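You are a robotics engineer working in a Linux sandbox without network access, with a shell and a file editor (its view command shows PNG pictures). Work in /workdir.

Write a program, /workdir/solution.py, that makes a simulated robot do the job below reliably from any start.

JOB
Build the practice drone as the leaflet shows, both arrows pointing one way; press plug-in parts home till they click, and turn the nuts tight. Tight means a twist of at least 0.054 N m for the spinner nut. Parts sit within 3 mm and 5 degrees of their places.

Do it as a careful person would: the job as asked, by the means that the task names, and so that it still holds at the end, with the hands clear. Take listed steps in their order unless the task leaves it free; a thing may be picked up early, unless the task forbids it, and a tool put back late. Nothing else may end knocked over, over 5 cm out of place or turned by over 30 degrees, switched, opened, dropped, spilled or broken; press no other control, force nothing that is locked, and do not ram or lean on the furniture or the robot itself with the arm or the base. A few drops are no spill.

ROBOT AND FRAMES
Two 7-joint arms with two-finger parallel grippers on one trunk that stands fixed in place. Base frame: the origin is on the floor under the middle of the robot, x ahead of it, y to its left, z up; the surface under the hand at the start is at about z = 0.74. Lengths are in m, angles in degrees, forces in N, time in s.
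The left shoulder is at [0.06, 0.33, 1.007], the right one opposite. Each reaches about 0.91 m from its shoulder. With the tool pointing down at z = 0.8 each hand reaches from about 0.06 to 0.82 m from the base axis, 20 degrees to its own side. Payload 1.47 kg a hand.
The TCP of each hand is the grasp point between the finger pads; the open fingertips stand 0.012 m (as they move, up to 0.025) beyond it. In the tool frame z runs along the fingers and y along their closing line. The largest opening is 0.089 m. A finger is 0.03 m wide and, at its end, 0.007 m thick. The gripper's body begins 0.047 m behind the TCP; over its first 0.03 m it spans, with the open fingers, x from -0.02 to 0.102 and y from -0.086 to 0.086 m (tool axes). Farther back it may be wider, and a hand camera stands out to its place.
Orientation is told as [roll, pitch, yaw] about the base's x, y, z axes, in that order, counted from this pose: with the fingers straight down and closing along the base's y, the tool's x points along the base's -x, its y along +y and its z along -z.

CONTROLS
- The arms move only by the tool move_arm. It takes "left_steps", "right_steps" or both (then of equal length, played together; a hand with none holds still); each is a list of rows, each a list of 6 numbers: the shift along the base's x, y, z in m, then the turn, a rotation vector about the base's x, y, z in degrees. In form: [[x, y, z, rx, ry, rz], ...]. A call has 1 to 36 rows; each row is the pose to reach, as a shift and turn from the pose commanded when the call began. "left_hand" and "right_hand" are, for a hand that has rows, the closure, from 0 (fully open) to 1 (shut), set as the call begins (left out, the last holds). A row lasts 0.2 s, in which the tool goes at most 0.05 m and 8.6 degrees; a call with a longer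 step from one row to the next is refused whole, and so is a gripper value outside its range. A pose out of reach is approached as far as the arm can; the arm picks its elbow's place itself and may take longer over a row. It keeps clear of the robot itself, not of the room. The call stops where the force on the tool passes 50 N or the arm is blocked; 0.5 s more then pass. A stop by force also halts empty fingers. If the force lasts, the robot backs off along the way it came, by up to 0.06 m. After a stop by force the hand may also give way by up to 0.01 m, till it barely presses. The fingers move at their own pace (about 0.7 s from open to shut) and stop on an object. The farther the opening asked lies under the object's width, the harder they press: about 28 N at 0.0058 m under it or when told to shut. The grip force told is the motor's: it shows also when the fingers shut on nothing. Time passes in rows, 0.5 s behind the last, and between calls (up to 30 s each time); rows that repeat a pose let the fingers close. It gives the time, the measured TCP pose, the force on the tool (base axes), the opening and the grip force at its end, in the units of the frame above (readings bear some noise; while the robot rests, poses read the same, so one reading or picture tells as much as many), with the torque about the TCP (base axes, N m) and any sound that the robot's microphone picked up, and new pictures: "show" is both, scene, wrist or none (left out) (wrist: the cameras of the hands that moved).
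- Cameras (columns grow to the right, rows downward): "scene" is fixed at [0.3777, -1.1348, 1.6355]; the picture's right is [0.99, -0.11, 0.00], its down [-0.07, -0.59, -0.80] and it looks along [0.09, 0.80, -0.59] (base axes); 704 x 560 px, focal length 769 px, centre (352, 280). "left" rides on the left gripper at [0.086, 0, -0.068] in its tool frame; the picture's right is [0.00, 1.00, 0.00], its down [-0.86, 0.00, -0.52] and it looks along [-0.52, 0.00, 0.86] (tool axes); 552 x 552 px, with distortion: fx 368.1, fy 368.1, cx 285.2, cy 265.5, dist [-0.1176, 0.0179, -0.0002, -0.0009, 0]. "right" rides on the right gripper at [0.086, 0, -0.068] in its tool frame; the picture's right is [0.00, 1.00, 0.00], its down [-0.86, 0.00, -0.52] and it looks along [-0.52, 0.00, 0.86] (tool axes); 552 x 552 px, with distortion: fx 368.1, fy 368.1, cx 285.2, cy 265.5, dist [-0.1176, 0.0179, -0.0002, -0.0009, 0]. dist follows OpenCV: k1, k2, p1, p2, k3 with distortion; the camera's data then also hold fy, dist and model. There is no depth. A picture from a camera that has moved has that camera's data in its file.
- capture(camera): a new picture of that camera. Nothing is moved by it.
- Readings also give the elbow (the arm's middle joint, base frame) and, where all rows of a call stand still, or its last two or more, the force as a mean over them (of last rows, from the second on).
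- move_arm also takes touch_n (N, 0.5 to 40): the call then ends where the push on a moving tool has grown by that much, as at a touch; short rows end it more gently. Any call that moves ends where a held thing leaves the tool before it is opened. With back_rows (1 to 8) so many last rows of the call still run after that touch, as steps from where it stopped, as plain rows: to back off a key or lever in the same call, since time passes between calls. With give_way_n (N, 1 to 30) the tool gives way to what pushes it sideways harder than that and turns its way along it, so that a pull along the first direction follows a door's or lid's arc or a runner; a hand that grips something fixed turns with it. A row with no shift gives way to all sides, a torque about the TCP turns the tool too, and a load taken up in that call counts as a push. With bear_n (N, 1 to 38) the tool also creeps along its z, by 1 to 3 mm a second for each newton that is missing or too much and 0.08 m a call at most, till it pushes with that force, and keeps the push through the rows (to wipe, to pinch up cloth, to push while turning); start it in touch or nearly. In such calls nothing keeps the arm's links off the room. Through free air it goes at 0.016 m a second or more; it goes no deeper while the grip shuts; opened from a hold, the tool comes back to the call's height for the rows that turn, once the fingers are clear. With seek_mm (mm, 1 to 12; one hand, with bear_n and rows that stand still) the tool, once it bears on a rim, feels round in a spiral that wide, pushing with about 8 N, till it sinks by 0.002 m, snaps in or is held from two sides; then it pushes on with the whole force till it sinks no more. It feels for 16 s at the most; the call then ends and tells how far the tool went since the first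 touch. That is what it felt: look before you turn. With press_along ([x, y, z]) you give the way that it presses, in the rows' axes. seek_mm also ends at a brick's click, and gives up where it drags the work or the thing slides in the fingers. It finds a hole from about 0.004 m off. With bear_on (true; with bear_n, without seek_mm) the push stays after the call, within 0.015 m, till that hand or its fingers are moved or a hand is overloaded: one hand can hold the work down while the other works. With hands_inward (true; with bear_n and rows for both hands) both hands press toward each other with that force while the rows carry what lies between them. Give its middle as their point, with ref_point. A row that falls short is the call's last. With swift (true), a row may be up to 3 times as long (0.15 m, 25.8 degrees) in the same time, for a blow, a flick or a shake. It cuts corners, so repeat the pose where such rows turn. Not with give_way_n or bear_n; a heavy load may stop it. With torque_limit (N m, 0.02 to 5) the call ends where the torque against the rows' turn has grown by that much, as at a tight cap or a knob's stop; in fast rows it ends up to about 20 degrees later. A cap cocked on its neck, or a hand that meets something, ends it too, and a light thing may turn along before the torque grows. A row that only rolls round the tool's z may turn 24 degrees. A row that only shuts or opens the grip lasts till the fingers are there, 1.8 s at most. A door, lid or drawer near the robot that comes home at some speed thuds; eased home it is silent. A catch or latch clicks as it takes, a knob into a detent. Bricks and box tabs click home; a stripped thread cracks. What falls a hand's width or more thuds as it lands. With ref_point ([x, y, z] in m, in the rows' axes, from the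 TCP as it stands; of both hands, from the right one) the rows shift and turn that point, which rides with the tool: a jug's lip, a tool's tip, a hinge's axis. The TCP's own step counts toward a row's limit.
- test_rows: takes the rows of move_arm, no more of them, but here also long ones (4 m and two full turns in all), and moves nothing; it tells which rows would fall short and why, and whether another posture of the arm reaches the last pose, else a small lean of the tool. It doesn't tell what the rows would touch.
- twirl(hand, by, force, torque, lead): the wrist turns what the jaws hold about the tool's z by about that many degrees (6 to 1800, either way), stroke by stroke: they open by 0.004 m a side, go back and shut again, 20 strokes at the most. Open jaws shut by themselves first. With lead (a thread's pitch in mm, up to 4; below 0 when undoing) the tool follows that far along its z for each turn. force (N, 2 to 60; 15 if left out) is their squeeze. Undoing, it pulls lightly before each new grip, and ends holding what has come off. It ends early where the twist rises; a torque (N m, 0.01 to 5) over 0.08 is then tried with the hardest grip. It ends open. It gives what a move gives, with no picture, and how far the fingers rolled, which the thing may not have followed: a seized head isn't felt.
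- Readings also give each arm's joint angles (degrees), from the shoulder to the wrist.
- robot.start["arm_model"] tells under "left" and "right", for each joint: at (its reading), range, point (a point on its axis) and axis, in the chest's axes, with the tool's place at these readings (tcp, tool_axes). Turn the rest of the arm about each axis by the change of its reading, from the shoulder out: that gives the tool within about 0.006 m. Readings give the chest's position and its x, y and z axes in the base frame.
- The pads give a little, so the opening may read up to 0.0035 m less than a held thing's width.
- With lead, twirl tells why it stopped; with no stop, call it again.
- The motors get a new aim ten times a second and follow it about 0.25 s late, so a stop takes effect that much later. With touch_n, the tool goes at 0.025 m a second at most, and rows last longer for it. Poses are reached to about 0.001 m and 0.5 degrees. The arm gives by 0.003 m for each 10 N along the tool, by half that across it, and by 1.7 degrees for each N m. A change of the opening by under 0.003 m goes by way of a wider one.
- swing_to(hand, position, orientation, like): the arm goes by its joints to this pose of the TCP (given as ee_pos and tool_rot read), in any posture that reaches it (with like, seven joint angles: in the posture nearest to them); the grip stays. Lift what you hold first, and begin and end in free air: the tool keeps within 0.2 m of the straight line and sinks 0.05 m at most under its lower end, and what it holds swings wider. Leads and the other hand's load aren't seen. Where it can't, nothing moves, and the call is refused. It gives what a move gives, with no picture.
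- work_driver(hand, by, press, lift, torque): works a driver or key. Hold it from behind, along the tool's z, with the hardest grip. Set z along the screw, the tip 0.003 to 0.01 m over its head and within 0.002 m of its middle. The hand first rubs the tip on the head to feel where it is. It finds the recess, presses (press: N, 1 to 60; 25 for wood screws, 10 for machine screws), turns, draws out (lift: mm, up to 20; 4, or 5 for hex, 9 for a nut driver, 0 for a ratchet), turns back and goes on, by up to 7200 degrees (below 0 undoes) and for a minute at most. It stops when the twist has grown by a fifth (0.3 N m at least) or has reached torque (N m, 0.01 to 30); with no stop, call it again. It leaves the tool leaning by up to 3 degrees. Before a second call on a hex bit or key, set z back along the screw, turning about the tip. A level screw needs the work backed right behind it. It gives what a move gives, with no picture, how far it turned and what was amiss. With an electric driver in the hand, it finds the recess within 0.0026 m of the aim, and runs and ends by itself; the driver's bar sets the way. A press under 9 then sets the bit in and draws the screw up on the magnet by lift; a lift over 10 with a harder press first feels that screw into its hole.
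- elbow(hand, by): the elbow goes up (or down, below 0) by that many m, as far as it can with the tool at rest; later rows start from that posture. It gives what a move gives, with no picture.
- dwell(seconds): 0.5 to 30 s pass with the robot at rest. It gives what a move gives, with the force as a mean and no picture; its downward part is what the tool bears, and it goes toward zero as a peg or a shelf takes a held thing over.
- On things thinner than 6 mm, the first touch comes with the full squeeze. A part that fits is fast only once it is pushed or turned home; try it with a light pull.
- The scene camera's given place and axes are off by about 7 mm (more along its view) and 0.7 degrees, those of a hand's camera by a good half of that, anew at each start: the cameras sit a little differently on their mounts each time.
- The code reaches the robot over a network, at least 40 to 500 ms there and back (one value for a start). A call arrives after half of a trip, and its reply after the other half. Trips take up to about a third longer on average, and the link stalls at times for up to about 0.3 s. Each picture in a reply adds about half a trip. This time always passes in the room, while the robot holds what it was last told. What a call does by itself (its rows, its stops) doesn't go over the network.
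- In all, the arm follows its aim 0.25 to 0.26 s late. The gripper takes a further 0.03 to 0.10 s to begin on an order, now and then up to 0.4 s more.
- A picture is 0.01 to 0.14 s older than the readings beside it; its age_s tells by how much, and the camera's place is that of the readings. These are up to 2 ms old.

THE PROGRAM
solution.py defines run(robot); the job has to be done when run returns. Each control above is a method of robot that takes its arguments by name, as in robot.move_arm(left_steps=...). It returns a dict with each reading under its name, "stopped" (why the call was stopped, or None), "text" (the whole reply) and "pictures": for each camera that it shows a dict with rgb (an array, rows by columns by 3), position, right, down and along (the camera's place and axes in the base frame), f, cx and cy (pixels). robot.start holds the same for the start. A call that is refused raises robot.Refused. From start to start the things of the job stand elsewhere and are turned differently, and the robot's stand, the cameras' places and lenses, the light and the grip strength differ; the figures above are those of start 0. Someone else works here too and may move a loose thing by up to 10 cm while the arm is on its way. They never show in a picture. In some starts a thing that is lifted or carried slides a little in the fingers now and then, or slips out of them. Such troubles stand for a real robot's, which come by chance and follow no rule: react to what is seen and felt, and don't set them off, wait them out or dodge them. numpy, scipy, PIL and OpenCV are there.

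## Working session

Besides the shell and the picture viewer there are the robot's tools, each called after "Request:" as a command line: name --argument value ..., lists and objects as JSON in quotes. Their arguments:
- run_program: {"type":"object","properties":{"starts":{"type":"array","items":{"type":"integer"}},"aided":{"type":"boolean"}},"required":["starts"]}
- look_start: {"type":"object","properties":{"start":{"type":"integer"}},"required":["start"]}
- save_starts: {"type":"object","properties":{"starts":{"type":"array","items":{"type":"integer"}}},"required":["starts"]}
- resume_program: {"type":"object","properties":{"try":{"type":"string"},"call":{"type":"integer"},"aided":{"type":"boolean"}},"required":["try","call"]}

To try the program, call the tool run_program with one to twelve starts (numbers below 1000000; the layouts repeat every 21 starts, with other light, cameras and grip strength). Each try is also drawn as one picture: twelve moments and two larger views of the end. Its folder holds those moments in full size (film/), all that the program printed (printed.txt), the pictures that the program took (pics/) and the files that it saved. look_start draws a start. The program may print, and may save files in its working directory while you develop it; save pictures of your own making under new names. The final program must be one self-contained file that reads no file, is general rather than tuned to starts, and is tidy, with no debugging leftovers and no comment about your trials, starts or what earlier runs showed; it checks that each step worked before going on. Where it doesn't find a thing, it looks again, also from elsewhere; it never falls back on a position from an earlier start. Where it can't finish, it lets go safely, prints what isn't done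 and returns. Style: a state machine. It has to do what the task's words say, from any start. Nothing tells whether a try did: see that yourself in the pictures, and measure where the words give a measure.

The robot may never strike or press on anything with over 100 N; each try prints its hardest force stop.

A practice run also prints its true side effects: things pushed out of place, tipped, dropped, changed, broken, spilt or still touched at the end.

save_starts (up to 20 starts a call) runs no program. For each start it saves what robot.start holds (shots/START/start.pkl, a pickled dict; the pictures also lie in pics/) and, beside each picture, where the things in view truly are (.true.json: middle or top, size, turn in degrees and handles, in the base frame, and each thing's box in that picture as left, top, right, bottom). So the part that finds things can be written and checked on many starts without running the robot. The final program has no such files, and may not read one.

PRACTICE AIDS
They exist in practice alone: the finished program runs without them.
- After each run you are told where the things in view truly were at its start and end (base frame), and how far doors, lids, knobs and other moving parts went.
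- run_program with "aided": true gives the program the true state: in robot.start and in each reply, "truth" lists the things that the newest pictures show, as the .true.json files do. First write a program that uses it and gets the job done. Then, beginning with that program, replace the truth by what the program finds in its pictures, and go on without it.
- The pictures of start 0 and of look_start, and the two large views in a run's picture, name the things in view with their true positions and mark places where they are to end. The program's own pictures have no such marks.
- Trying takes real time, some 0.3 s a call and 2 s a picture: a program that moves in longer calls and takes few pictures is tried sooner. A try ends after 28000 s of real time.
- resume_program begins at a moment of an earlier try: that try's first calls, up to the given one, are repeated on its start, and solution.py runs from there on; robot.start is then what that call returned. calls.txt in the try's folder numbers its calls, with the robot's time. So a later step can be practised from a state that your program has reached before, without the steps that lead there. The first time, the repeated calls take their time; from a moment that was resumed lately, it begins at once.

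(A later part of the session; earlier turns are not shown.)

```bash
cd /workdir && cat src/40_arm.py src/50_plan.py
```

```text
# ---------------------------------------------------------------- the arms

BENT_ELBOW = 45  # with a straighter elbow a pose counts as out of reach
CRUISE = 75 * MM  # the least height over the table at which anything travels


class Setback(Exception):
    """Something did not go as planned."""


class Kinematics:
    """Inverse kinematics with the elbow up, for many poses at once."""

    def __init__(self, model, chest):
        self.at = np.array(model["at"], float)
        self.limits = np.array(model["range"], float)
        self.points = np.array(model["point"]) + chest
        self.axes = unit(np.array(model["axis"], float))
        self.tcp = np.array(model["tcp"]) + chest
        self.tool = np.array(model["tool_axes"]).T
        self.shoulder = self.points[1]
        self.sense = np.sign(self.axes[0, 2])

    def forward(self, joints):
        count = len(joints)
        spin, offset = np.tile(np.eye(3), (count, 1, 1)), np.zeros((count, 3))
        axes, points = [], []
        for i in range(7):
            axis, point = spin @ self.axes[i], spin @ self.points[i] + offset
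            angle = np.radians(joints[:, i, None] - self.at[i])
            joint = Rotation.from_rotvec(axis * angle).as_matrix()
            spin = joint @ spin
            offset = np.einsum("nij,nj->ni", joint, offset - point) + point
            axes.append(axis)
            points.append(point)
        tcp = spin @ self.tcp + offset
        axes, points = np.array(axes), np.array(points)
        jacobian = np.concatenate([np.cross(axes, tcp - points), 0.3 * axes], axis=2)
        return tcp, spin @ self.tool, jacobian.transpose(1, 2, 0)

    def solve(self, poses):
        """Joint angles for the poses, and whether each is well within reach."""
        poses = np.array(poses).reshape(-1, 4, 4)
        azimuth = bearing((poses[:, :3, 3] - self.shoulder).T)
        joints = np.tile([0.0, 20, 0, 100, 0, 60, 0], (len(poses), 1))
        joints[:, 0] = self.sense * azimuth
        joints[:, 6] = self.sense * wrap(azimuth - bearing(poses[:, :3, 1].T) - 90)
        for _ in range(25):
            tcp, tool, jacobian = self.forward(joints)
            twist = Rotation.from_matrix(poses[:, :3, :3] @ tool.transpose(0, 2, 1))
            error = np.c_[poses[:, :3, 3] - tcp, 0.3 * twist.as_rotvec()]
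            jacobian[:, :, 2] = 0
            across = jacobian.transpose(0, 2, 1)
            step = across @ np.linalg.solve(jacobian @ across + 1e-4 * np.eye(6), error[..., None])
            joints += np.clip(np.degrees(step[..., 0]), -15, 15)
        joints[:, 6] = wrap(joints[:, 6])
        inside = (joints > self.limits[:, 0] + 8) & (joints < self.limits[:, 1] - 8)
        return joints, (length(error) < 0.3 * MM) & inside.all(axis=1) & (joints[:, 3] > BENT_ELBOW)


class Arm:
    """One arm. Rows count from the last command; aim is where that command leaves the tool."""

    def __init__(self, robot, hand, sounds):
        self.robot, self.hand, self.sounds = robot, hand, sounds
        self.kinematics = Kinematics(robot.start["arm_model"][hand], np.array(robot.start["chest position"]))
        self.shoulder = self.kinematics.shoulder
        self.side = np.sign(self.shoulder[1])
        self.lens = Lens()
        self.reply = robot.start
        self.aim = self.pose

    def read(self, name):
        return np.array(self.reply[f"{self.hand}_{name}"], float)

    @property
    def pose(self):
        pose = shift(self.read("ee_pos"))
        pose[:3, :3] = Rotation.from_euler("xyz", self.read("tool_rot"), degrees=True).as_matrix()
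        return pose @ turn(Y * 180)

    @property
    def opening(self):
        return float(self.read("grip_width"))

    def azimuth(self, point):
        return bearing(point - self.shoulder)

    def distance(self, points):
        return length((points - self.shoulder)[..., :2])

    def strain(self, poses):
        """How awkward each pose is; infinite if it is out of reach."""
        poses = np.reshape(poses, (-1, 4, 4))
        strain = np.full(len(poses), np.inf)
        hopeful = length(poses[:, :3, 3] - 0.25 * poses[:, :3, 2] - self.shoulder) < 0.74
        if hopeful.any():
            joints, reached = self.kinematics.solve(poses[hopeful])
            roll = abs(joints[:, 6])
            awkward = 0.02 * roll + 0.3 * np.maximum(roll - 120, 0) + 0.2 * np.maximum(60 - joints[:, 3], 0)
            awkward += 0.5 * np.clip(30 - joints[:, 5], 0, 40)
            strain[hopeful] = np.where(reached, awkward + 0.1 * abs(joints[:, 4]), np.inf)
        return strain

    def call(self, control, **arguments):
        try:
            self.reply = getattr(self.robot, control)(**arguments)
        except self.robot.Refused as refusal:
            raise Setback(str(refusal)) from refusal
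        for heard in re.findall(r"heard: (.*)", self.reply["text"]):
            self.sounds.extend(re.findall(r"snap|click|pop|crack|thud", heard))
        return self.reply["stopped"]

    def play(self, rows, opening=None, **options):
        if opening is not None:
            options[f"{self.hand}_hand"] = float(np.clip(1 - opening / OPEN, 0, 1))
        options[f"{self.hand}_steps"] = np.array(rows, float).tolist()
        return self.call("move_arm", **options)

    def stay(self, rows=1, **options):
        return self.play(np.zeros((rows, 6)), **options)

    def look(self):
        self.stay(show="wrist")
        view = View(self.reply["pictures"][self.hand], self.lens, self.opening)
        self.aim = view.tool
        return view

    def weigh(self):
        """The mean upward force on the tool."""
        self.stay(5)
        return self.read("mean force")[2]

    def follow(self, poses, **options):
        """Goes through the poses, one a row. Tells why it stopped, if it did."""
        for first in range(0, len(poses), 20):
            batch = poses[first:first + 20]
            stopped = self.play([step_between(self.aim, pose) for pose in batch], **options)
            miss = step_between(self.pose, batch[-1])
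            if not stopped and (length(miss[:3]) > 8 * MM or length(miss[3:]) > 4):
                stopped = "the arm fell short"
            self.aim = self.pose if stopped else batch[-1]
            if stopped:
                return stopped
        return None

    def line(self, goal, fast=30 * MM, slow=3 * MM):
        """Poses along a straight move that eases in and out, turning the way the wrist allows."""
        start = self.aim
        near = self.azimuth(place(start)) - self.kinematics.sense * self.read("joint angles")[6], self.azimuth(place(goal))
        first, last = (about + wrap(bearing(pose[:3, 1]) + 90 - about) for about, pose in zip(near, (start, goal)))
        rest = step_between(start, moved_to(turn(Z * (first - last)) @ goal, place(goal)))
        span = max(length(rest[:3]), (abs(last - first) + length(rest[3:])) / 8 * fast, 0.1 * MM)
        steps = []
        while sum(steps) < span:
            steps.insert(len(steps) // 2, min(fast, slow * 1.5 ** max(0, len(steps) // 2 - 1)))
        return [nudged(nudged(start, rest * share), np.r_[0, 0, 0, Z * (last - first) * share])
                for share in np.cumsum(steps) / sum(steps)]

    def move(self, goal, fast=30 * MM, **options):
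        stopped = self.follow(self.line(goal, fast), **options)
        if stopped:
            raise Setback(stopped)

    def rise(self, height):
        self.move(raised(self.aim, height), fast=8 * MM)

    def creep(self, goal, force, pace=1.5 * MM):
        """Moves slowly; tells whether it met that force on the way."""
        return bool(self.follow(self.line(goal, pace), touch_n=force))

    def press(self, force, rows=np.zeros((3, 6)), **options):
        self.play(rows, bear_n=force, press_along=[0, 0, -1], **options)
        self.aim = self.pose

    def travel(self, goal, room, load=None, **options):
        """Goes up, across and down to the goal, over everything in the room; load: points of what it holds."""
        if length(place(goal) - place(self.aim)) > 0.02 or length(step_between(self.aim, goal)[3:]) > 10:
            path = np.array(self.line(goal, 10 * MM, 10 * MM) + [self.aim])
            opening = max(self.opening, options.get("opening", 0))
            points = np.concatenate([*gripper_points(round(opening / MM)), *([] if load is None else [load])])
            lack = np.maximum(room.intrusion(path, opening, load) + 0.02,
                              TABLE + CRUISE - spread(path, points)[..., 2].min(axis=1))
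            level = (path[:, 2, 3] + lack)[lack > 0].max(initial=0)
            if abs(self.read("joint angles")[2]) > 60:
                self.call("elbow", hand=self.hand, by=0.2)
            if level > self.aim[2, 3] + 5 * MM:
                self.move(raised(self.aim, level - self.aim[2, 3]))
            if level > goal[2, 3] + 5 * MM:
                self.move(raised(goal, level - goal[2, 3]), **options)
        self.move(goal, **options)

    def swing(self, goal):
        angles = Rotation.from_matrix((goal @ turn(Y * 180))[:3, :3]).as_euler("xyz", degrees=True)
        limits = self.kinematics.limits
        like = np.clip(self.kinematics.solve(goal)[0][0], limits[:, 0] + 3, limits[:, 1] - 3)
        stopped = self.call("swing_to", hand=self.hand, position=place(goal).tolist(),
                            orientation=angles.tolist(), like=like.tolist())
        self.aim = self.pose if stopped else goal
        if stopped:
            raise Setback(stopped)

    def climb(self):
        """Goes up to where a swing is safe, drawing in if the arm is stretched."""
        inward = unit((self.shoulder - place(self.aim)) * [1, 1, 0]) * max(self.distance(place(self.aim)) - 0.66, 0)
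        if self.aim[2, 3] < TABLE + 0.2:
            self.follow(self.line(shift(inward) @ raised(self.aim, TABLE + 0.22 - self.aim[2, 3])))

    def park(self):
        self.climb()
        self.swing(tool_pose([0.33, 0.6 * self.side, TABLE + 0.31], 45 * self.side))


# ---------------------------------------------------------------- planning

SLACK = 12 * MM  # how much wider than a part the fingers open
UPRIGHT_REACH = 0.69  # from a shoulder, with the fingers straight down

Grip = namedtuple("Grip", "cost lean width pose")  # pose: the tool in the part's frame
Plan = namedtuple("Plan", "cost arm grip goal")


@functools.lru_cache(maxsize=None)
def grips(kind):
    """Ways to hold the part across its axis, the firmest first; lean is the angle of the fingers to that axis."""
    if kind.period in (0, 60):
        widths = dict.fromkeys(range(0, 360, 15), kind.widths[0])
    else:
        widths = {90 * i + half: width for i, width in enumerate(kind.widths) for half in (0, 180)}
    leans = {side * lean for side in (-1, 1) for lean in (0, 10, 20, 25, 30, 37, 45, 53, 60, 75, 90, 105, 127, 135, 143, 180)}
    found = []
    for heading, lean, bite, slide in itertools.product(widths, sorted(leans), (1, 0.5, 0), (0, -6, 6, -10, 10)):
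        width = widths[heading]
        pose = tool_pose(Z * kind.band.mean(), heading, lean) @ shift([slide * MM, 0, bite * np.ptp(kind.band) / 2 - fingertip(width)])
        found.append(Grip(0.5 * abs(lean) + 8 * (1 - bite) + 0.5 * abs(slide) + 200 * width, abs(lean), width, pose))
    return sorted(found, key=lambda grip: grip.cost)


def awkwardness(arm, tools, width, room, floor):
    """The cost of each pose of the tool at a part whose lowest point is at floor; infinite if it can't be taken."""
    tools = np.reshape(tools, (-1, 4, 4))
    cost = np.full(len(tools), np.inf)
    tips = gripper_points(round(width / MM))[0]
    fine = spread(tools, tips)[..., 2].min(axis=1) > floor + 0.9 * MM
    for opening in width + SLACK, width:
        fine[fine] = room.intrusion(tools[fine], opening) < 0
    cost[fine] = arm.strain(tools[fine]) + 40 * room.crowding(tools[fine], width + SLACK)
    return cost


def holds_on(arm, part, room, most_lean):
    """The grips that this arm can take on the part where it is, the best first."""
    options = [grip for grip in grips(part.kind) if grip.lean <= most_lean]
    tools = part.pose @ np.array([grip.pose for grip in options])
    slant = np.degrees(np.arcsin(abs(tools[:, 2, 1])))
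    widths, costs = np.array([grip.width for grip in options]), np.full(len(options), np.inf)
    for width in part.kind.widths:
        chosen = (widths == width) & (slant < min(slant.min() + 10, 25)) & (tools[:, 2, 2] < -0.45)
        costs[chosen] = awkwardness(arm, tools[chosen], width, room, part.kind.bottom(part.pose)) + slant[chosen]
    holds = [grip._replace(cost=grip.cost + cost) for grip, cost in zip(options, costs) if cost < np.inf]
    return sorted(holds, key=lambda grip: grip.cost)


def plan_move(kind, holds, goals, room):
    """The best arm, grip and goal, from each arm's holds; None if there is none."""
    best, goals = Plan(np.inf, None, None, None), np.array(goals)
    floors = np.array([max(kind.bottom(goal) - 4 * MM * (goal[2, 3] < TABLE + 0.02), TABLE) for goal in goals])
    for arm, options in holds.items():
        for width in set(kind.widths):
            fitting = [grip for grip in options if grip.width == width]
            size = max(4, 200 // len(goals))
            for first in range(0, len(fitting), size):
                batch = fitting[first:first + size]
                if batch[0].cost >= best.cost:
                    break
                tools = np.array([goals @ grip.pose for grip in batch])
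                costs = awkwardness(arm, tools, width, room, np.tile(floors, len(batch))).reshape(len(batch), -1)
                costs += np.array([[grip.cost] for grip in batch])
                if costs.min() < best.cost:
                    i, j = np.unravel_index(costs.argmin(), costs.shape)
                    best = Plan(costs[i, j], arm, batch[i], goals[j])
    return best if best.arm else None


def seats(kind, seat):
    """The seat, in each of the turns in which the part fits it."""
    return [seat @ turn(Z * yaw) for yaw in range(0, 360, kind.period or 15)]


def plan_fitting(arms, part, seat, room):
    """A way to bring the part to its seat in one go. A nut has to be held along its axis to be turned."""
    most_lean = {NUT: 0, MAST: 75}.get(part.kind, 30)
    if tilt(part.pose) > 30 and part.kind is not MAST:
        return None
    return plan_move(part.kind, {arm: holds_on(arm, part, room, most_lean) for arm in arms}, seats(part.kind, seat), room)


def free_spots(part, room, arms):
    """Bare spots for the part within easy reach of one of the arms, the roomy and near ones first."""
    clearance = room.clearance() - length(part.kind.points[:, :2]).max()
    reach = np.min([abs(arm.distance(CHART) - 0.47) for arm in arms], axis=0)
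    merit = np.minimum(clearance, 0.05) - 0.08 * length(CHART - place(part.pose)) - 0.05 * reach
    merit[(clearance < 0.015) | (reach > UPRIGHT_REACH - 0.48)] = -np.inf
    while merit.max() > -np.inf:
        spot = CHART[np.unravel_index(merit.argmax(), merit.shape)]
        merit[length(CHART - spot) < 0.06] = -np.inf
        yield spot


def stances(part, spot, remaining, gap):
    """The part over the spot, in all turns, raised toward upright till that much tilt remains."""
    axis = unit(np.cross(part.pose[:3, 2], Z)) if tilt(part.pose) < 170 else part.pose[:3, 0]
    attitude = turn(axis * (tilt(part.pose) - remaining)) @ moved_to(part.pose, 0) @ shift(-part.kind.middle)
    return [part.kind.set_on(shift(spot) @ turn(Z * yaw) @ attitude, TABLE + gap) for yaw in range(0, 360, 30)]


def plan_relay(arms, part, room, spots, useful):
    """A way to stand the part on one of the spots, in a pose that is useful; else to leave it handier than it is."""
    holds = {arm: holds_on(arm, part, room, 180) for arm in arms}
    spots = list(itertools.islice(spots, 12))
    ways = [(0, 0)]
    if tilt(part.pose) > 30:
        ways = [(0, 0), (0, 4 * MM), (15, 2 * MM), (tilt(part.pose), 0)] if tilt(part.pose) < 135 else [(90, 0)]
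    for (remaining, gap), spot in itertools.product(ways, spots):
        goals = stances(part, spot, remaining, gap)
        if remaining > 30:
            nearest = min(arms, key=lambda arm: arm.distance(spot))
            goals.sort(key=lambda goal: goal[:3, 2] @ (spot - nearest.shoulder))
            del goals[2:]
        plan = plan_move(part.kind, holds, goals, room)
        if plan and (tilt(part.pose) > 30 or useful(Part(part.kind, plan.goal))):
            return plan
    return None


def frame_grips():
    """The tool holding the frame by its battery tray or by one of its arms."""
    handles = [(np.array([0, y, 31.5]), 90, 41.8) for y in (-12, -45)]
    handles += [(apply(turn(Z * angle), [0, out, 19]), angle + 90, 16.4) for angle in ARM_ANGLES.values() for out in (72, 113)]
    return [Grip(0.2 * length(point) + abs(lean), abs(lean), width * MM,
                 tool_pose(point * MM, heading + half, lean) @ shift(-Z * fingertip(width * MM)))
            for point, heading, width in handles for half in (0, 180) for lean in (0, -15, 15)]


SOCKET_POINTS = np.array(list(SOCKETS.values())) * MM


def overreach(arms, frames):
    """For each pose of the frame, arm and socket: how far the socket is beyond that arm's reach."""
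    return np.stack([arm.distance(spread(frames, SOCKET_POINTS)) for arm in arms], axis=1) - UPRIGHT_REACH


def plan_slide(arms, frame, ground, loose):
    """Where to slide the frame so that every socket is in reach, and the loose parts that are in the way."""
    steps = np.array([(x, y, 0, 0, 0, yaw) for x in np.arange(-0.24, 0.01, 0.015) for y in np.arange(-0.15, 0.16, 0.015)
                      for yaw in range(-40, 41, 10)])
    beyond = overreach(arms, [nudged(frame, step) for step in steps])
    fine = beyond.min(axis=1).max(axis=1) < -8 * MM
    steps, beyond = steps[fine], beyond[fine]
    paths = np.array([[nudged(frame, step * share) for share in np.linspace(0.1, 1, 10)] for step in steps])
    costs = (beyond > 0).sum(axis=(1, 2)) + 20 * np.maximum(beyond - 0.08, 0).sum(axis=(1, 2))
    costs += 10 * length(steps[:, :3]) + abs(steps[:, 5]) / 30
    space = Room(ground, []).clearance()
    least = np.minimum(under(space, apply(frame, SOCKET_POINTS)) - CELL, 0.025)
    costs[(under(space, spread(paths, SOCKET_POINTS)) < least).reshape(len(steps), -1).any(axis=1)] = np.inf
    shape = distance_to(relief([Seen(FRAME.solids, frame)]))
    backs = frame @ np.linalg.inv(paths)
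    blocking = []
    for part in loose:
        points = apply(part.pose, part.kind.points)
        points = points[ConvexHull(points[:, :2]).vertices]
        gaps = under(shape, spread(backs, points)).reshape(len(steps), -1).min(axis=1)
        blocking.append(gaps < min(under(shape, points).min() - CELL, 0.015))
        costs += blocking[-1] * (12 if part.kind is MAST else 3)
    if costs.min(initial=np.inf) == np.inf:
        raise Setback("the frame can't be brought into reach")
    return paths[costs.argmin(), -1], [part for part, blocks in zip(loose, blocking) if blocks[costs.argmin()]]


def aimed_at(target, distance, heading, lean):
    """The pose of the tool in which its camera looks at the target from that distance."""
    pose = tool_pose(np.zeros(3), heading, lean)
    return moved_to(pose, target - apply(pose @ MOUNT, Z * distance))


def viewpoints(arm, target, distance, room, things):
    """Two poses from which the camera sees the target: from above, and well to one side of that."""
    poses = np.array([aimed_at(target, distance * farther, arm.azimuth(target) + heading, lean)
                      for farther in (1, 1.3, 1.7) for heading in range(-120, 121, 30) for lean in (0, 31, 55)])
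    eyes = (poses @ MOUNT)[:, :3, 3]
    costs = arm.strain(poses) + 100 * length(eyes - target)
    costs[room.intrusion(poses, OPEN) > -0.02] = np.inf
    for thing in things:
        start = apply(inverse(thing.pose), target)
        for solid in thing.solids:
            costs += 20 * solid.hides(start, apply(inverse(thing.pose), eyes))
    first = (costs + 0.3 * angle_between(eyes - target, Z)).argmin()
    second = (costs + np.maximum(30 - angle_between(eyes - target, eyes[first] - target), 0)).argmin()
    return poses[[first, second]] if costs[first] < np.inf else []
```

```bash
cd /workdir && cat src/60_job.py
```

```text
# ---------------------------------------------------------------- the job

SURVEY = [(0.42, 0.60, 0.34, 0, 31), (0.70, 0.52, 0.42, 0, 31), (0.72, 0.31, 0.42, 0, 31), (0.46, 0.45, 0.34, 0, 31),
          (0.47, 0.29, 0.34, 0, 31), (0.42, 0.11, 0.34, 0, 45), (0.70, 0.10, 0.42, 0, 31),
          (0.58, 0.18, 0.42, -90, -5), (0.58, 0.45, 0.42, -90, -5)]  # x, y, distance, heading, lean, for the left hand
KINDS = [CONTROLLER, BATTERY, *MOTORS.values(), ORANGE_PROPELLER, BLACK_PROPELLER, MAST, CANOPY, NUT]  # the plainest first
HOVER = 32 * MM
TORQUE = 0.08  # N m; tight is 0.054
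PITCH = 0.8  # mm
MOST_SETBACKS = 8  # in one step of the leaflet


class GiveUp(Exception):
    """The job can't be finished."""


class Job:
    """The state machine. Each state is a method that returns the next one."""

    def __init__(self, robot):
        self.sounds = []
        self.arms = [Arm(robot, hand, self.sounds) for hand in HANDS]
        self.arm = self.arms[1]
        self.frame = self.ground = None
        self.todo, self.done, self.loose = list(LEAFLET), [], []
        self.part = self.plan = self.view = None
        self.errand = "fit"  # or "aside": what is to happen to self.part
        self.keep_clear = []  # what a part that is put aside has to stay away from
        self.direct = False  # whether the plan ends at the seat
        self.held = None  # the pose of the part in the tool's frame
        self.setbacks = self.relays = 0

    def run(self):
        state = self.survey
        try:
            while state:
                try:
                    state = state()
                except Setback as setback:
                    self.setbacks += 1
                    if self.setbacks > MOST_SETBACKS:
                        raise GiveUp(setback) from setback
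                    print(f"Trying again: {setback}")
                    state = self.recover
        except GiveUp as reason:
            self.abandon(reason)

    # ---- what is where

    @property
    def seat(self):
        return self.frame @ self.todo[0].seat

    def drone(self, steps, frame=None):
        frame = self.frame if frame is None else frame
        return [Part(FRAME, frame)] + [Part(step.kind, frame @ step.seat) for step in steps]

    def things(self, without=None):
        return self.drone(self.done) + [part for part in self.loose if part is not without]

    def room(self, without=None):
        return Room(self.ground, self.things(without))

    def use(self, arm):
        """Only one arm is over the table at a time."""
        if arm is not self.arm:
            self.arm.park()
            self.arm = arm

    def tour(self, offset=0):
        views = []
        for arm in sorted(self.arms, key=lambda arm: arm is self.arm):
            self.use(arm)
            arm.climb()
            arm.stay(opening=OPEN)
            for x, y, distance, heading, lean in SURVEY:
                arm.swing(aimed_at(np.array([x, (y + offset) * arm.side, TABLE]), distance, heading * arm.side, lean))
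                views.append(arm.look())
        return views

    def look_at(self, target, distance, arm=None):
        self.use(arm or min(self.arms, key=lambda arm: arm.distance(target) - 0.1 * (arm is self.arm)))
        room, views = self.room(), []
        for pose in viewpoints(self.arm, target, distance, room, self.things(self.part))[::-1]:
            self.arm.travel(pose, room, opening=OPEN)
            views.append(self.arm.look())
        if not views:
            raise Setback("there is no place to look from")
        return views

    def track_frame(self, views, others=()):
        """Corrects the frame's pose by these views; tells whether they show it where it was."""
        hiding = [*self.things(self.part)[1:], *others]
        found = fit(views, FRAME.solids, self.frame, ON_TABLE * [[1], [1], [0.01]], hiding, (14, 7, 3, 2))
        if found.score > 0.55:
            self.frame = found.pose
        return found.score > 0.55

    def relocate_frame(self):
        views = self.look_at(place(self.frame), 0.36)
        if not self.track_frame(views):
            self.frame = next((pose for pose in map(find_frame, self.wider(views)) if pose is not None), self.frame)
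            if not self.track_frame(self.look_at(place(self.frame), 0.36)):
                raise Setback("the frame is not where it was")

    def wider(self, views):
        yield views
        yield self.tour(0.02 * (self.setbacks % 3 - 1))

    # ---- states: getting ready

    def survey(self):
        views = self.tour(-0.02 * self.setbacks)
        for arm in self.arms:
            arm.lens.balance([view for view in views if view.lens is arm.lens])
        frame = find_frame(views)
        if frame is None:
            raise Setback("the frame is not in sight")
        ground = Ground(views, [Part(FRAME, frame)])
        room = Room(ground, [])
        for arm in sorted(self.arms, key=lambda arm: arm is not self.arm):
            self.use(arm)
            for heading, height in (-110, 0.21), (-60, 0.13), (0, 0.21), (60, 0.13), (110, 0.21):
                pose = tool_pose(place(frame) + Z * height, arm.azimuth(place(frame)) + heading)
                while arm.distance(place(pose)) > 0.4 and (arm.strain(pose)[0] == np.inf or room.intrusion(pose, OPEN)[0] > -0.04):
                    pose = shift(0.02 * unit((arm.shoulder - place(pose)) * [1, 1, 0])) @ pose
                arm.swing(pose)
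                views.append(arm.look())
        found = calibrate(views, frame)
        if found.score < 0.6:
            raise Setback("the pictures of the frame don't agree")
        self.frame, self.loose = found.pose, []
        for kind in KINDS:
            count = sum(step.kind is kind for step in LEAFLET)
            self.loose += [Part(kind, found.pose) for found in find(kind, views, self.things(), *ground.area, count)[:count]]
        self.ground = Ground(views, self.things())
        return self.choose

    def choose(self):
        """Decides what to handle next: the frame, a part that is in the way, or the next part of the leaflet."""
        self.part = None
        if not self.todo:
            return self.final_check
        kind = self.todo[0].kind
        spare = 8 * MM if any(step.arm for step in self.done) else 0
        motors_due = self.todo[0].arm and overreach(self.arms, self.frame).min(axis=1).max() > spare
        if motors_due or min(arm.distance(place(self.seat)) for arm in self.arms) > UPRIGHT_REACH + 0.01:
            return self.slide_frame
        self.keep_clear = self.drone(LEAFLET)
        if self.todo[0].arm:
            self.part = next(filter(self.would_be_hemmed_in, self.loose), None)
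        self.errand = "aside" if self.part else "fit"
        if not self.part:
            self.part = self.handiest(kind)
        return self.inspect if self.part else self.search

    def would_be_hemmed_in(self, part):
        """Whether the next step would leave no room to pick this part up."""
        coming = self.drone(self.todo[:1])[1]
        if part.kind is coming.kind or length(part.middle - coming.middle) > 0.2 or self.relays > 3:
            return False
        room = Room(self.ground, self.things(part) + [coming])
        return not any(grip.cost < 25 for arm in self.arms for grip in holds_on(arm, part, room, 30))

    def handiest(self, kind):
        """Of the loose parts of this kind, the one that leaves the best pairing of parts and seats."""
        parts = [part for part in self.loose if part.kind is kind]
        sides = [(self.frame @ step.seat)[1, 3] for step in self.todo if step.kind is kind]
        parts.sort(key=lambda part: part.pose[1, 3])
        return parts[min(sorted(sides).index(sides[0]), len(parts) - 1)] if parts else None

    def slide_frame(self):
        """Draws the frame closer, over the table, till all its sockets are in reach."""
        goal, blocking = plan_slide(self.arms, self.frame, self.ground, self.loose)
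        if blocking:
            step = step_between(self.frame, goal)
            self.keep_clear = self.drone(LEAFLET, goal) + [Part(FRAME, nudged(self.frame, step * k / 8)) for k in range(8)]
            self.part, self.errand = blocking[0], "aside"
            return self.inspect
        self.relocate_frame()
        options = []
        for arm, grip in itertools.product(self.arms, frame_grips()):
            cost = grip.cost
            for frame in self.frame, goal:
                room = Room(self.ground, self.drone([step for step in self.done if step.kind is not BATTERY], frame)[1:] + self.loose)
                cost += awkwardness(arm, frame @ grip.pose, grip.width, room, TABLE)[0]
            options.append(Plan(cost, arm, grip, goal))
        cost, arm, grip, _ = min(options, key=lambda plan: plan.cost)
        if cost == np.inf:
            raise Setback("the frame can't be gripped")
        self.use(arm)
        arm.travel(raised(self.frame @ grip.pose, 0.05), self.room(), opening=grip.width + SLACK)
        if not self.track_frame([arm.look()]):
            raise Setback("the frame has moved")
        self.take_hold(self.frame @ grip.pose, grip.width)
        arm.move(goal @ grip.pose, fast=6 * MM)
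        self.frame = goal
        self.let_go(grip.width)
        self.relocate_frame()
        return self.choose

    # ---- states: picking a part up

    def search(self):
        """Looks for the part round its last place, then over the whole table."""
        kind = self.part.kind if self.part else self.todo[0].kind
        near = self.look_at(self.part.middle, 0.36) if self.part else []
        if self.part:
            self.loose.remove(self.part)
        for views in filter(None, self.wider(near)):
            self.track_frame(views)
            finds = [found for found in find(kind, views, self.things(), *self.ground.area) if found.score > 0.55]
            if finds:
                self.part = Part(kind, finds[0].pose)
                self.loose.append(self.part)
                return self.choose
        self.part = None
        raise Setback(f"the {kind.name} is not in sight")

    def make_plan(self):
        part, room = self.part, self.room(self.part)

        def useful(moved):
            return self.errand == "aside" or plan_fitting(self.arms, moved, self.seat, room)

        self.plan = self.errand == "fit" and useful(part)
        self.direct = bool(self.plan)
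        if not self.direct:
            takers = [arm for arm in self.arms if self.errand == "aside" or arm.distance(place(self.seat)) < UPRIGHT_REACH + 0.02]
            spots = free_spots(part, Room(self.ground, self.things(part) + self.keep_clear), takers or self.arms)
            self.plan = plan_relay(self.arms, part, room, spots, useful)
        return self.plan

    def inspect(self):
        """Measures the part from close by and plans its move."""
        part, plan = self.part, self.make_plan()
        views = self.look_at(part.middle, 0.17 + part.kind.radius / 2, plan.arm if plan else None)
        if length(part.middle - place(self.frame)) < 0.22:
            self.track_frame(views)
        finds = find(part.kind, views, self.things(part), part.middle, 0.04 + part.kind.radius)
        if not finds or finds[0].score < 0.55:
            return self.search
        before, part.pose = part.middle, finds[0].pose
        if length(part.middle - before) > 0.03:
            raise Setback(f"the {part.kind.name} has moved")
        if not self.make_plan():
            raise Setback(f"there is no way to move the {part.kind.name}")
        return self.grasp

    def grasp(self):
        part, (_, arm, grip, _) = self.part, self.plan
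        others = self.things(part)
        self.use(arm)
        tool = part.pose @ grip.pose
        above = apply(part.pose, part.kind.points)[:, 2].max() - apply(tool, gripper_points(round(grip.width / MM))[0])[:, 2].min()
        arm.travel(raised(tool, above + 0.015), self.room(), opening=grip.width + SLACK)
        found = fit([arm.look()], part.solids, part.pose, ON_TABLE * [[1], [1], [0.01]], others, (6, 3, 2))
        if found.score < 0.4 or length(place(found.pose) - place(part.pose)) > 4 * MM:
            raise Setback(f"the {part.kind.name} has moved")
        self.take_hold(tool, grip.width)
        view = arm.look()
        pose = view.tool @ inverse(grip.pose)
        found = fit([view], part.solids, raised(pose, part.pose[2, 3] - pose[2, 3]), ON_TABLE * [[1], [1], [0.1]], others, (8, 4, 2))
        self.held = inverse(view.tool) @ found.pose
        arm.rise(HOVER)
        return self.carry

    def take_hold(self, tool, width):
        arm = self.arm
        arm.move(raised(tool, arm.aim[2, 3] - tool[2, 3]))
        if arm.creep(tool, 5, pace=3 * MM):
            if arm.pose[2, 3] > tool[2, 3] + 2 * MM:
                self.ground.rough |= relief([Seen(fingers(round(arm.opening / MM))[:2], tool)]) > 0
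                raise Setback("the fingers met something")
            arm.move(tool)
        arm.stay(4, opening=0)
        if not -4.5 * MM < arm.opening - width < 3 * MM:
            raise Setback("the fingers did not close on the part")

    def let_go(self, width):
        self.held = None
        self.arm.stay(3, opening=width + SLACK * 0.7)
        self.arm.rise(0.05)

    # ---- states: putting it in its place

    def track_held(self):
        """Takes a picture, and notes it if the part has shifted in the fingers."""
        view = self.arm.look()
        if self.arm.opening < self.plan.grip.width - 5 * MM:
            raise Setback(f"the {self.part.kind.name} has slipped out")
        pose, across = view.tool @ self.held, view.tool[:3, 1]
        sink, slide, pivot = np.r_[Z * 5 * MM, 0, 0, 0], np.r_[np.cross(across, Z) * MM, 0, 0, 0], np.r_[0, 0, 0, across * 3]
        best = fit([view], self.part.solids, pose, ON_TABLE * 0.001, reaches=(2,))
        for freedom in [sink], [sink, slide, pivot]:
            moved = fit([view], self.part.solids, pose, np.array(freedom), reaches=(24, 12, 6, 3, 2))
            best = moved if moved.score > max(best.score + 0.25, 0.6) else best
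        self.held = inverse(view.tool) @ best.pose
        self.part.pose = view.tool @ self.held
        return view

    def tool_for(self, pose):
        """The aim that brings the held part to that pose."""
        kind = self.part.kind
        if not kind.period:
            pose = pose @ turn(Z * bearing((inverse(pose) @ self.part.pose)[:3, 0]))
        return pose @ inverse(self.held)

    def carry(self):
        arm, goal = self.arm, self.plan.goal
        self.track_held()
        arm.travel(raised(goal, HOVER) @ self.plan.grip.pose, self.room(self.part), apply(self.held, self.part.kind.points))
        return self.line_up if self.direct else self.set_down

    def set_down(self):
        arm, part = self.arm, self.part
        self.track_held()
        tool = self.tool_for(self.plan.goal)
        if not arm.creep(raised(tool, 6 * MM), 2.5, pace=4 * MM):
            arm.creep(raised(tool, -0.5 * MM), 2.5, pace=MM)
        part.pose = part.kind.set_on(self.plan.goal, TABLE)
        self.let_go(self.plan.grip.width)
        self.relays += 1
        if self.relays > MOST_SETBACKS:
            raise GiveUp(f"the {part.kind.name} can't be brought to its place")
        return self.choose

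    def line_up(self):
        """Brings the part right over its seat, as the camera sees both."""
        on_frame = inverse(self.frame) @ self.plan.goal
        for _ in range(3):
            if not self.track_frame([self.track_held()], [self.part]):
                raise Setback("the frame is not where it was")
            self.plan = self.plan._replace(goal=self.frame @ on_frame)
            tool = raised(self.tool_for(self.plan.goal), HOVER)
            error = step_between(self.arm.aim, tool)
            if length(error[:3]) < 3 * MM and length(error[3:]) < 3:
                break
            self.arm.move(tool, fast=8 * MM)
        if self.room(self.part).intrusion(raised(tool, -HOVER), self.plan.grip.width)[0] > 2 * MM:
            raise Setback(f"the {self.part.kind.name} has shifted in the fingers")
        return self.screw if self.part.kind is NUT else self.insert

    def insert(self):
        """Lowers the part into its seat; a plug-in part is pressed till it clicks."""
        arm, kind = self.arm, self.part.kind
        tool = self.tool_for(self.plan.goal)
        clicks = kind not in PROPELLERS.values()
        self.sounds.clear()

        def home():
            return self.sounds[-1:] in (["snap"], ["click"]) if clicks else arm.pose[2, 3] < tool[2, 3] + 2 * MM

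        arm.move(raised(tool, 21 * MM), fast=4 * MM)
        arm.creep(raised(tool, -3 * MM if clicks else -0.5 * MM), 7 if clicks else 3)
        if not home():
            arm.press(12, seek_mm=3)
        if not home():
            arm.press(12, [np.r_[0, 0, 0, Z * 6 * np.sin(k * np.pi / 16)] for k in range(33)])
        if not home():
            arm.rise(HOVER)
            raise Setback(f"the {kind.name} did not go home")
        arm.move(arm.pose)
        self.let_go(self.plan.grip.width)
        return self.check

    def screw(self):
        """Sets the nut on its shaft and turns it till it is tight."""
        arm = self.arm
        tool = self.tool_for(self.plan.goal)
        self.sounds.clear()
        arm.move(raised(tool, 14 * MM), fast=4 * MM)
        arm.creep(raised(tool, 3.5 * MM), 3, pace=MM)
        if arm.pose[2, 3] > tool[2, 3] + 6.5 * MM:
            arm.press(8, seek_mm=2)
        self.held = None
        for _ in range(4):
            stopped = arm.call("twirl", hand=arm.hand, by=900, force=20, torque=TORQUE, lead=PITCH)
            arm.aim = arm.pose
            if stopped:
                break
        self.let_go(NUT.widths[0])
        if not stopped or "twist" not in stopped:
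            raise Setback("the nut did not get tight")
        return self.check

    def seen_at_seat(self, step, views):
        """Where on the frame the views show the step's part; None if it isn't in its place."""
        seat = self.frame @ step.seat
        others = self.drone([other for other in self.done if other is not step])
        freedom = np.diag([0.2 * MM, 0.2 * MM, 5 * MM, 0, 0, 5])[[0, 1, 2, 5]]
        found = fit(views, step.kind.solids, seat, freedom, others, (8, 4, 2))
        in_place = found.score > 0.45 and length(place(found.pose) - place(seat)) < 2.5 * MM
        return inverse(self.frame) @ found.pose if in_place else None

    def check(self):
        step = self.todo[0]
        self.part.pose = self.seat
        views = [self.arm.look()]
        if not self.track_frame(views, [self.part]) or self.seen_at_seat(step, views) is None:
            views = self.look_at(self.part.middle, 0.2, self.arm)
            if not self.track_frame(views, [self.part]) or self.seen_at_seat(step, views) is None:
                raise Setback(f"the {step.kind.name} is not in its place")
        self.loose.remove(self.part)
        self.done.append(self.todo.pop(0))
        self.setbacks = self.relays = 0
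        print(f"Fitted: {title(step)}")
        return self.choose

    # ---- states: setbacks and the end

    def recover(self):
        """Frees the hand, putting down what it still holds, and starts the step again."""
        arm = self.arm
        if self.ground is None:
            return self.survey
        arm.stay()
        if self.held is not None and arm.opening > self.plan.grip.width - 5 * MM:
            self.put_back()
        else:
            if self.held is not None:
                self.part.pose = self.part.kind.set_on(arm.pose @ self.held, TABLE)
            self.let_go(min(arm.opening, OPEN - SLACK))
        arm.park()
        self.relocate_frame()
        return self.choose

    def put_back(self):
        arm, part = self.arm, self.part
        room = self.room(part)
        part.pose = arm.pose @ self.held
        grip = self.plan.grip._replace(pose=inverse(self.held))
        spots = list(itertools.islice(free_spots(part, Room(self.ground, self.things(part) + self.keep_clear), [arm]), 12))
        for remaining, spot in itertools.product((0, tilt(part.pose)), spots):
            plan = plan_move(part.kind, {arm: [grip]}, stances(part, spot, remaining, 0), room)
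            if plan:
                self.plan = plan
                self.carry()
                self.set_down()
                return
        raise GiveUp(f"there is no place to put the {part.kind.name} down")

    def final_check(self):
        self.arm.park()
        print("The drone is built.")

    def abandon(self, reason):
        print(f"Stopped: {reason}. Not done: {', '.join(map(title, self.todo))}.")


def title(step):
    return step.kind.name + (f" on the {step.arm} arm" if step.arm else "")


def run(robot):
    Job(robot).run()
```

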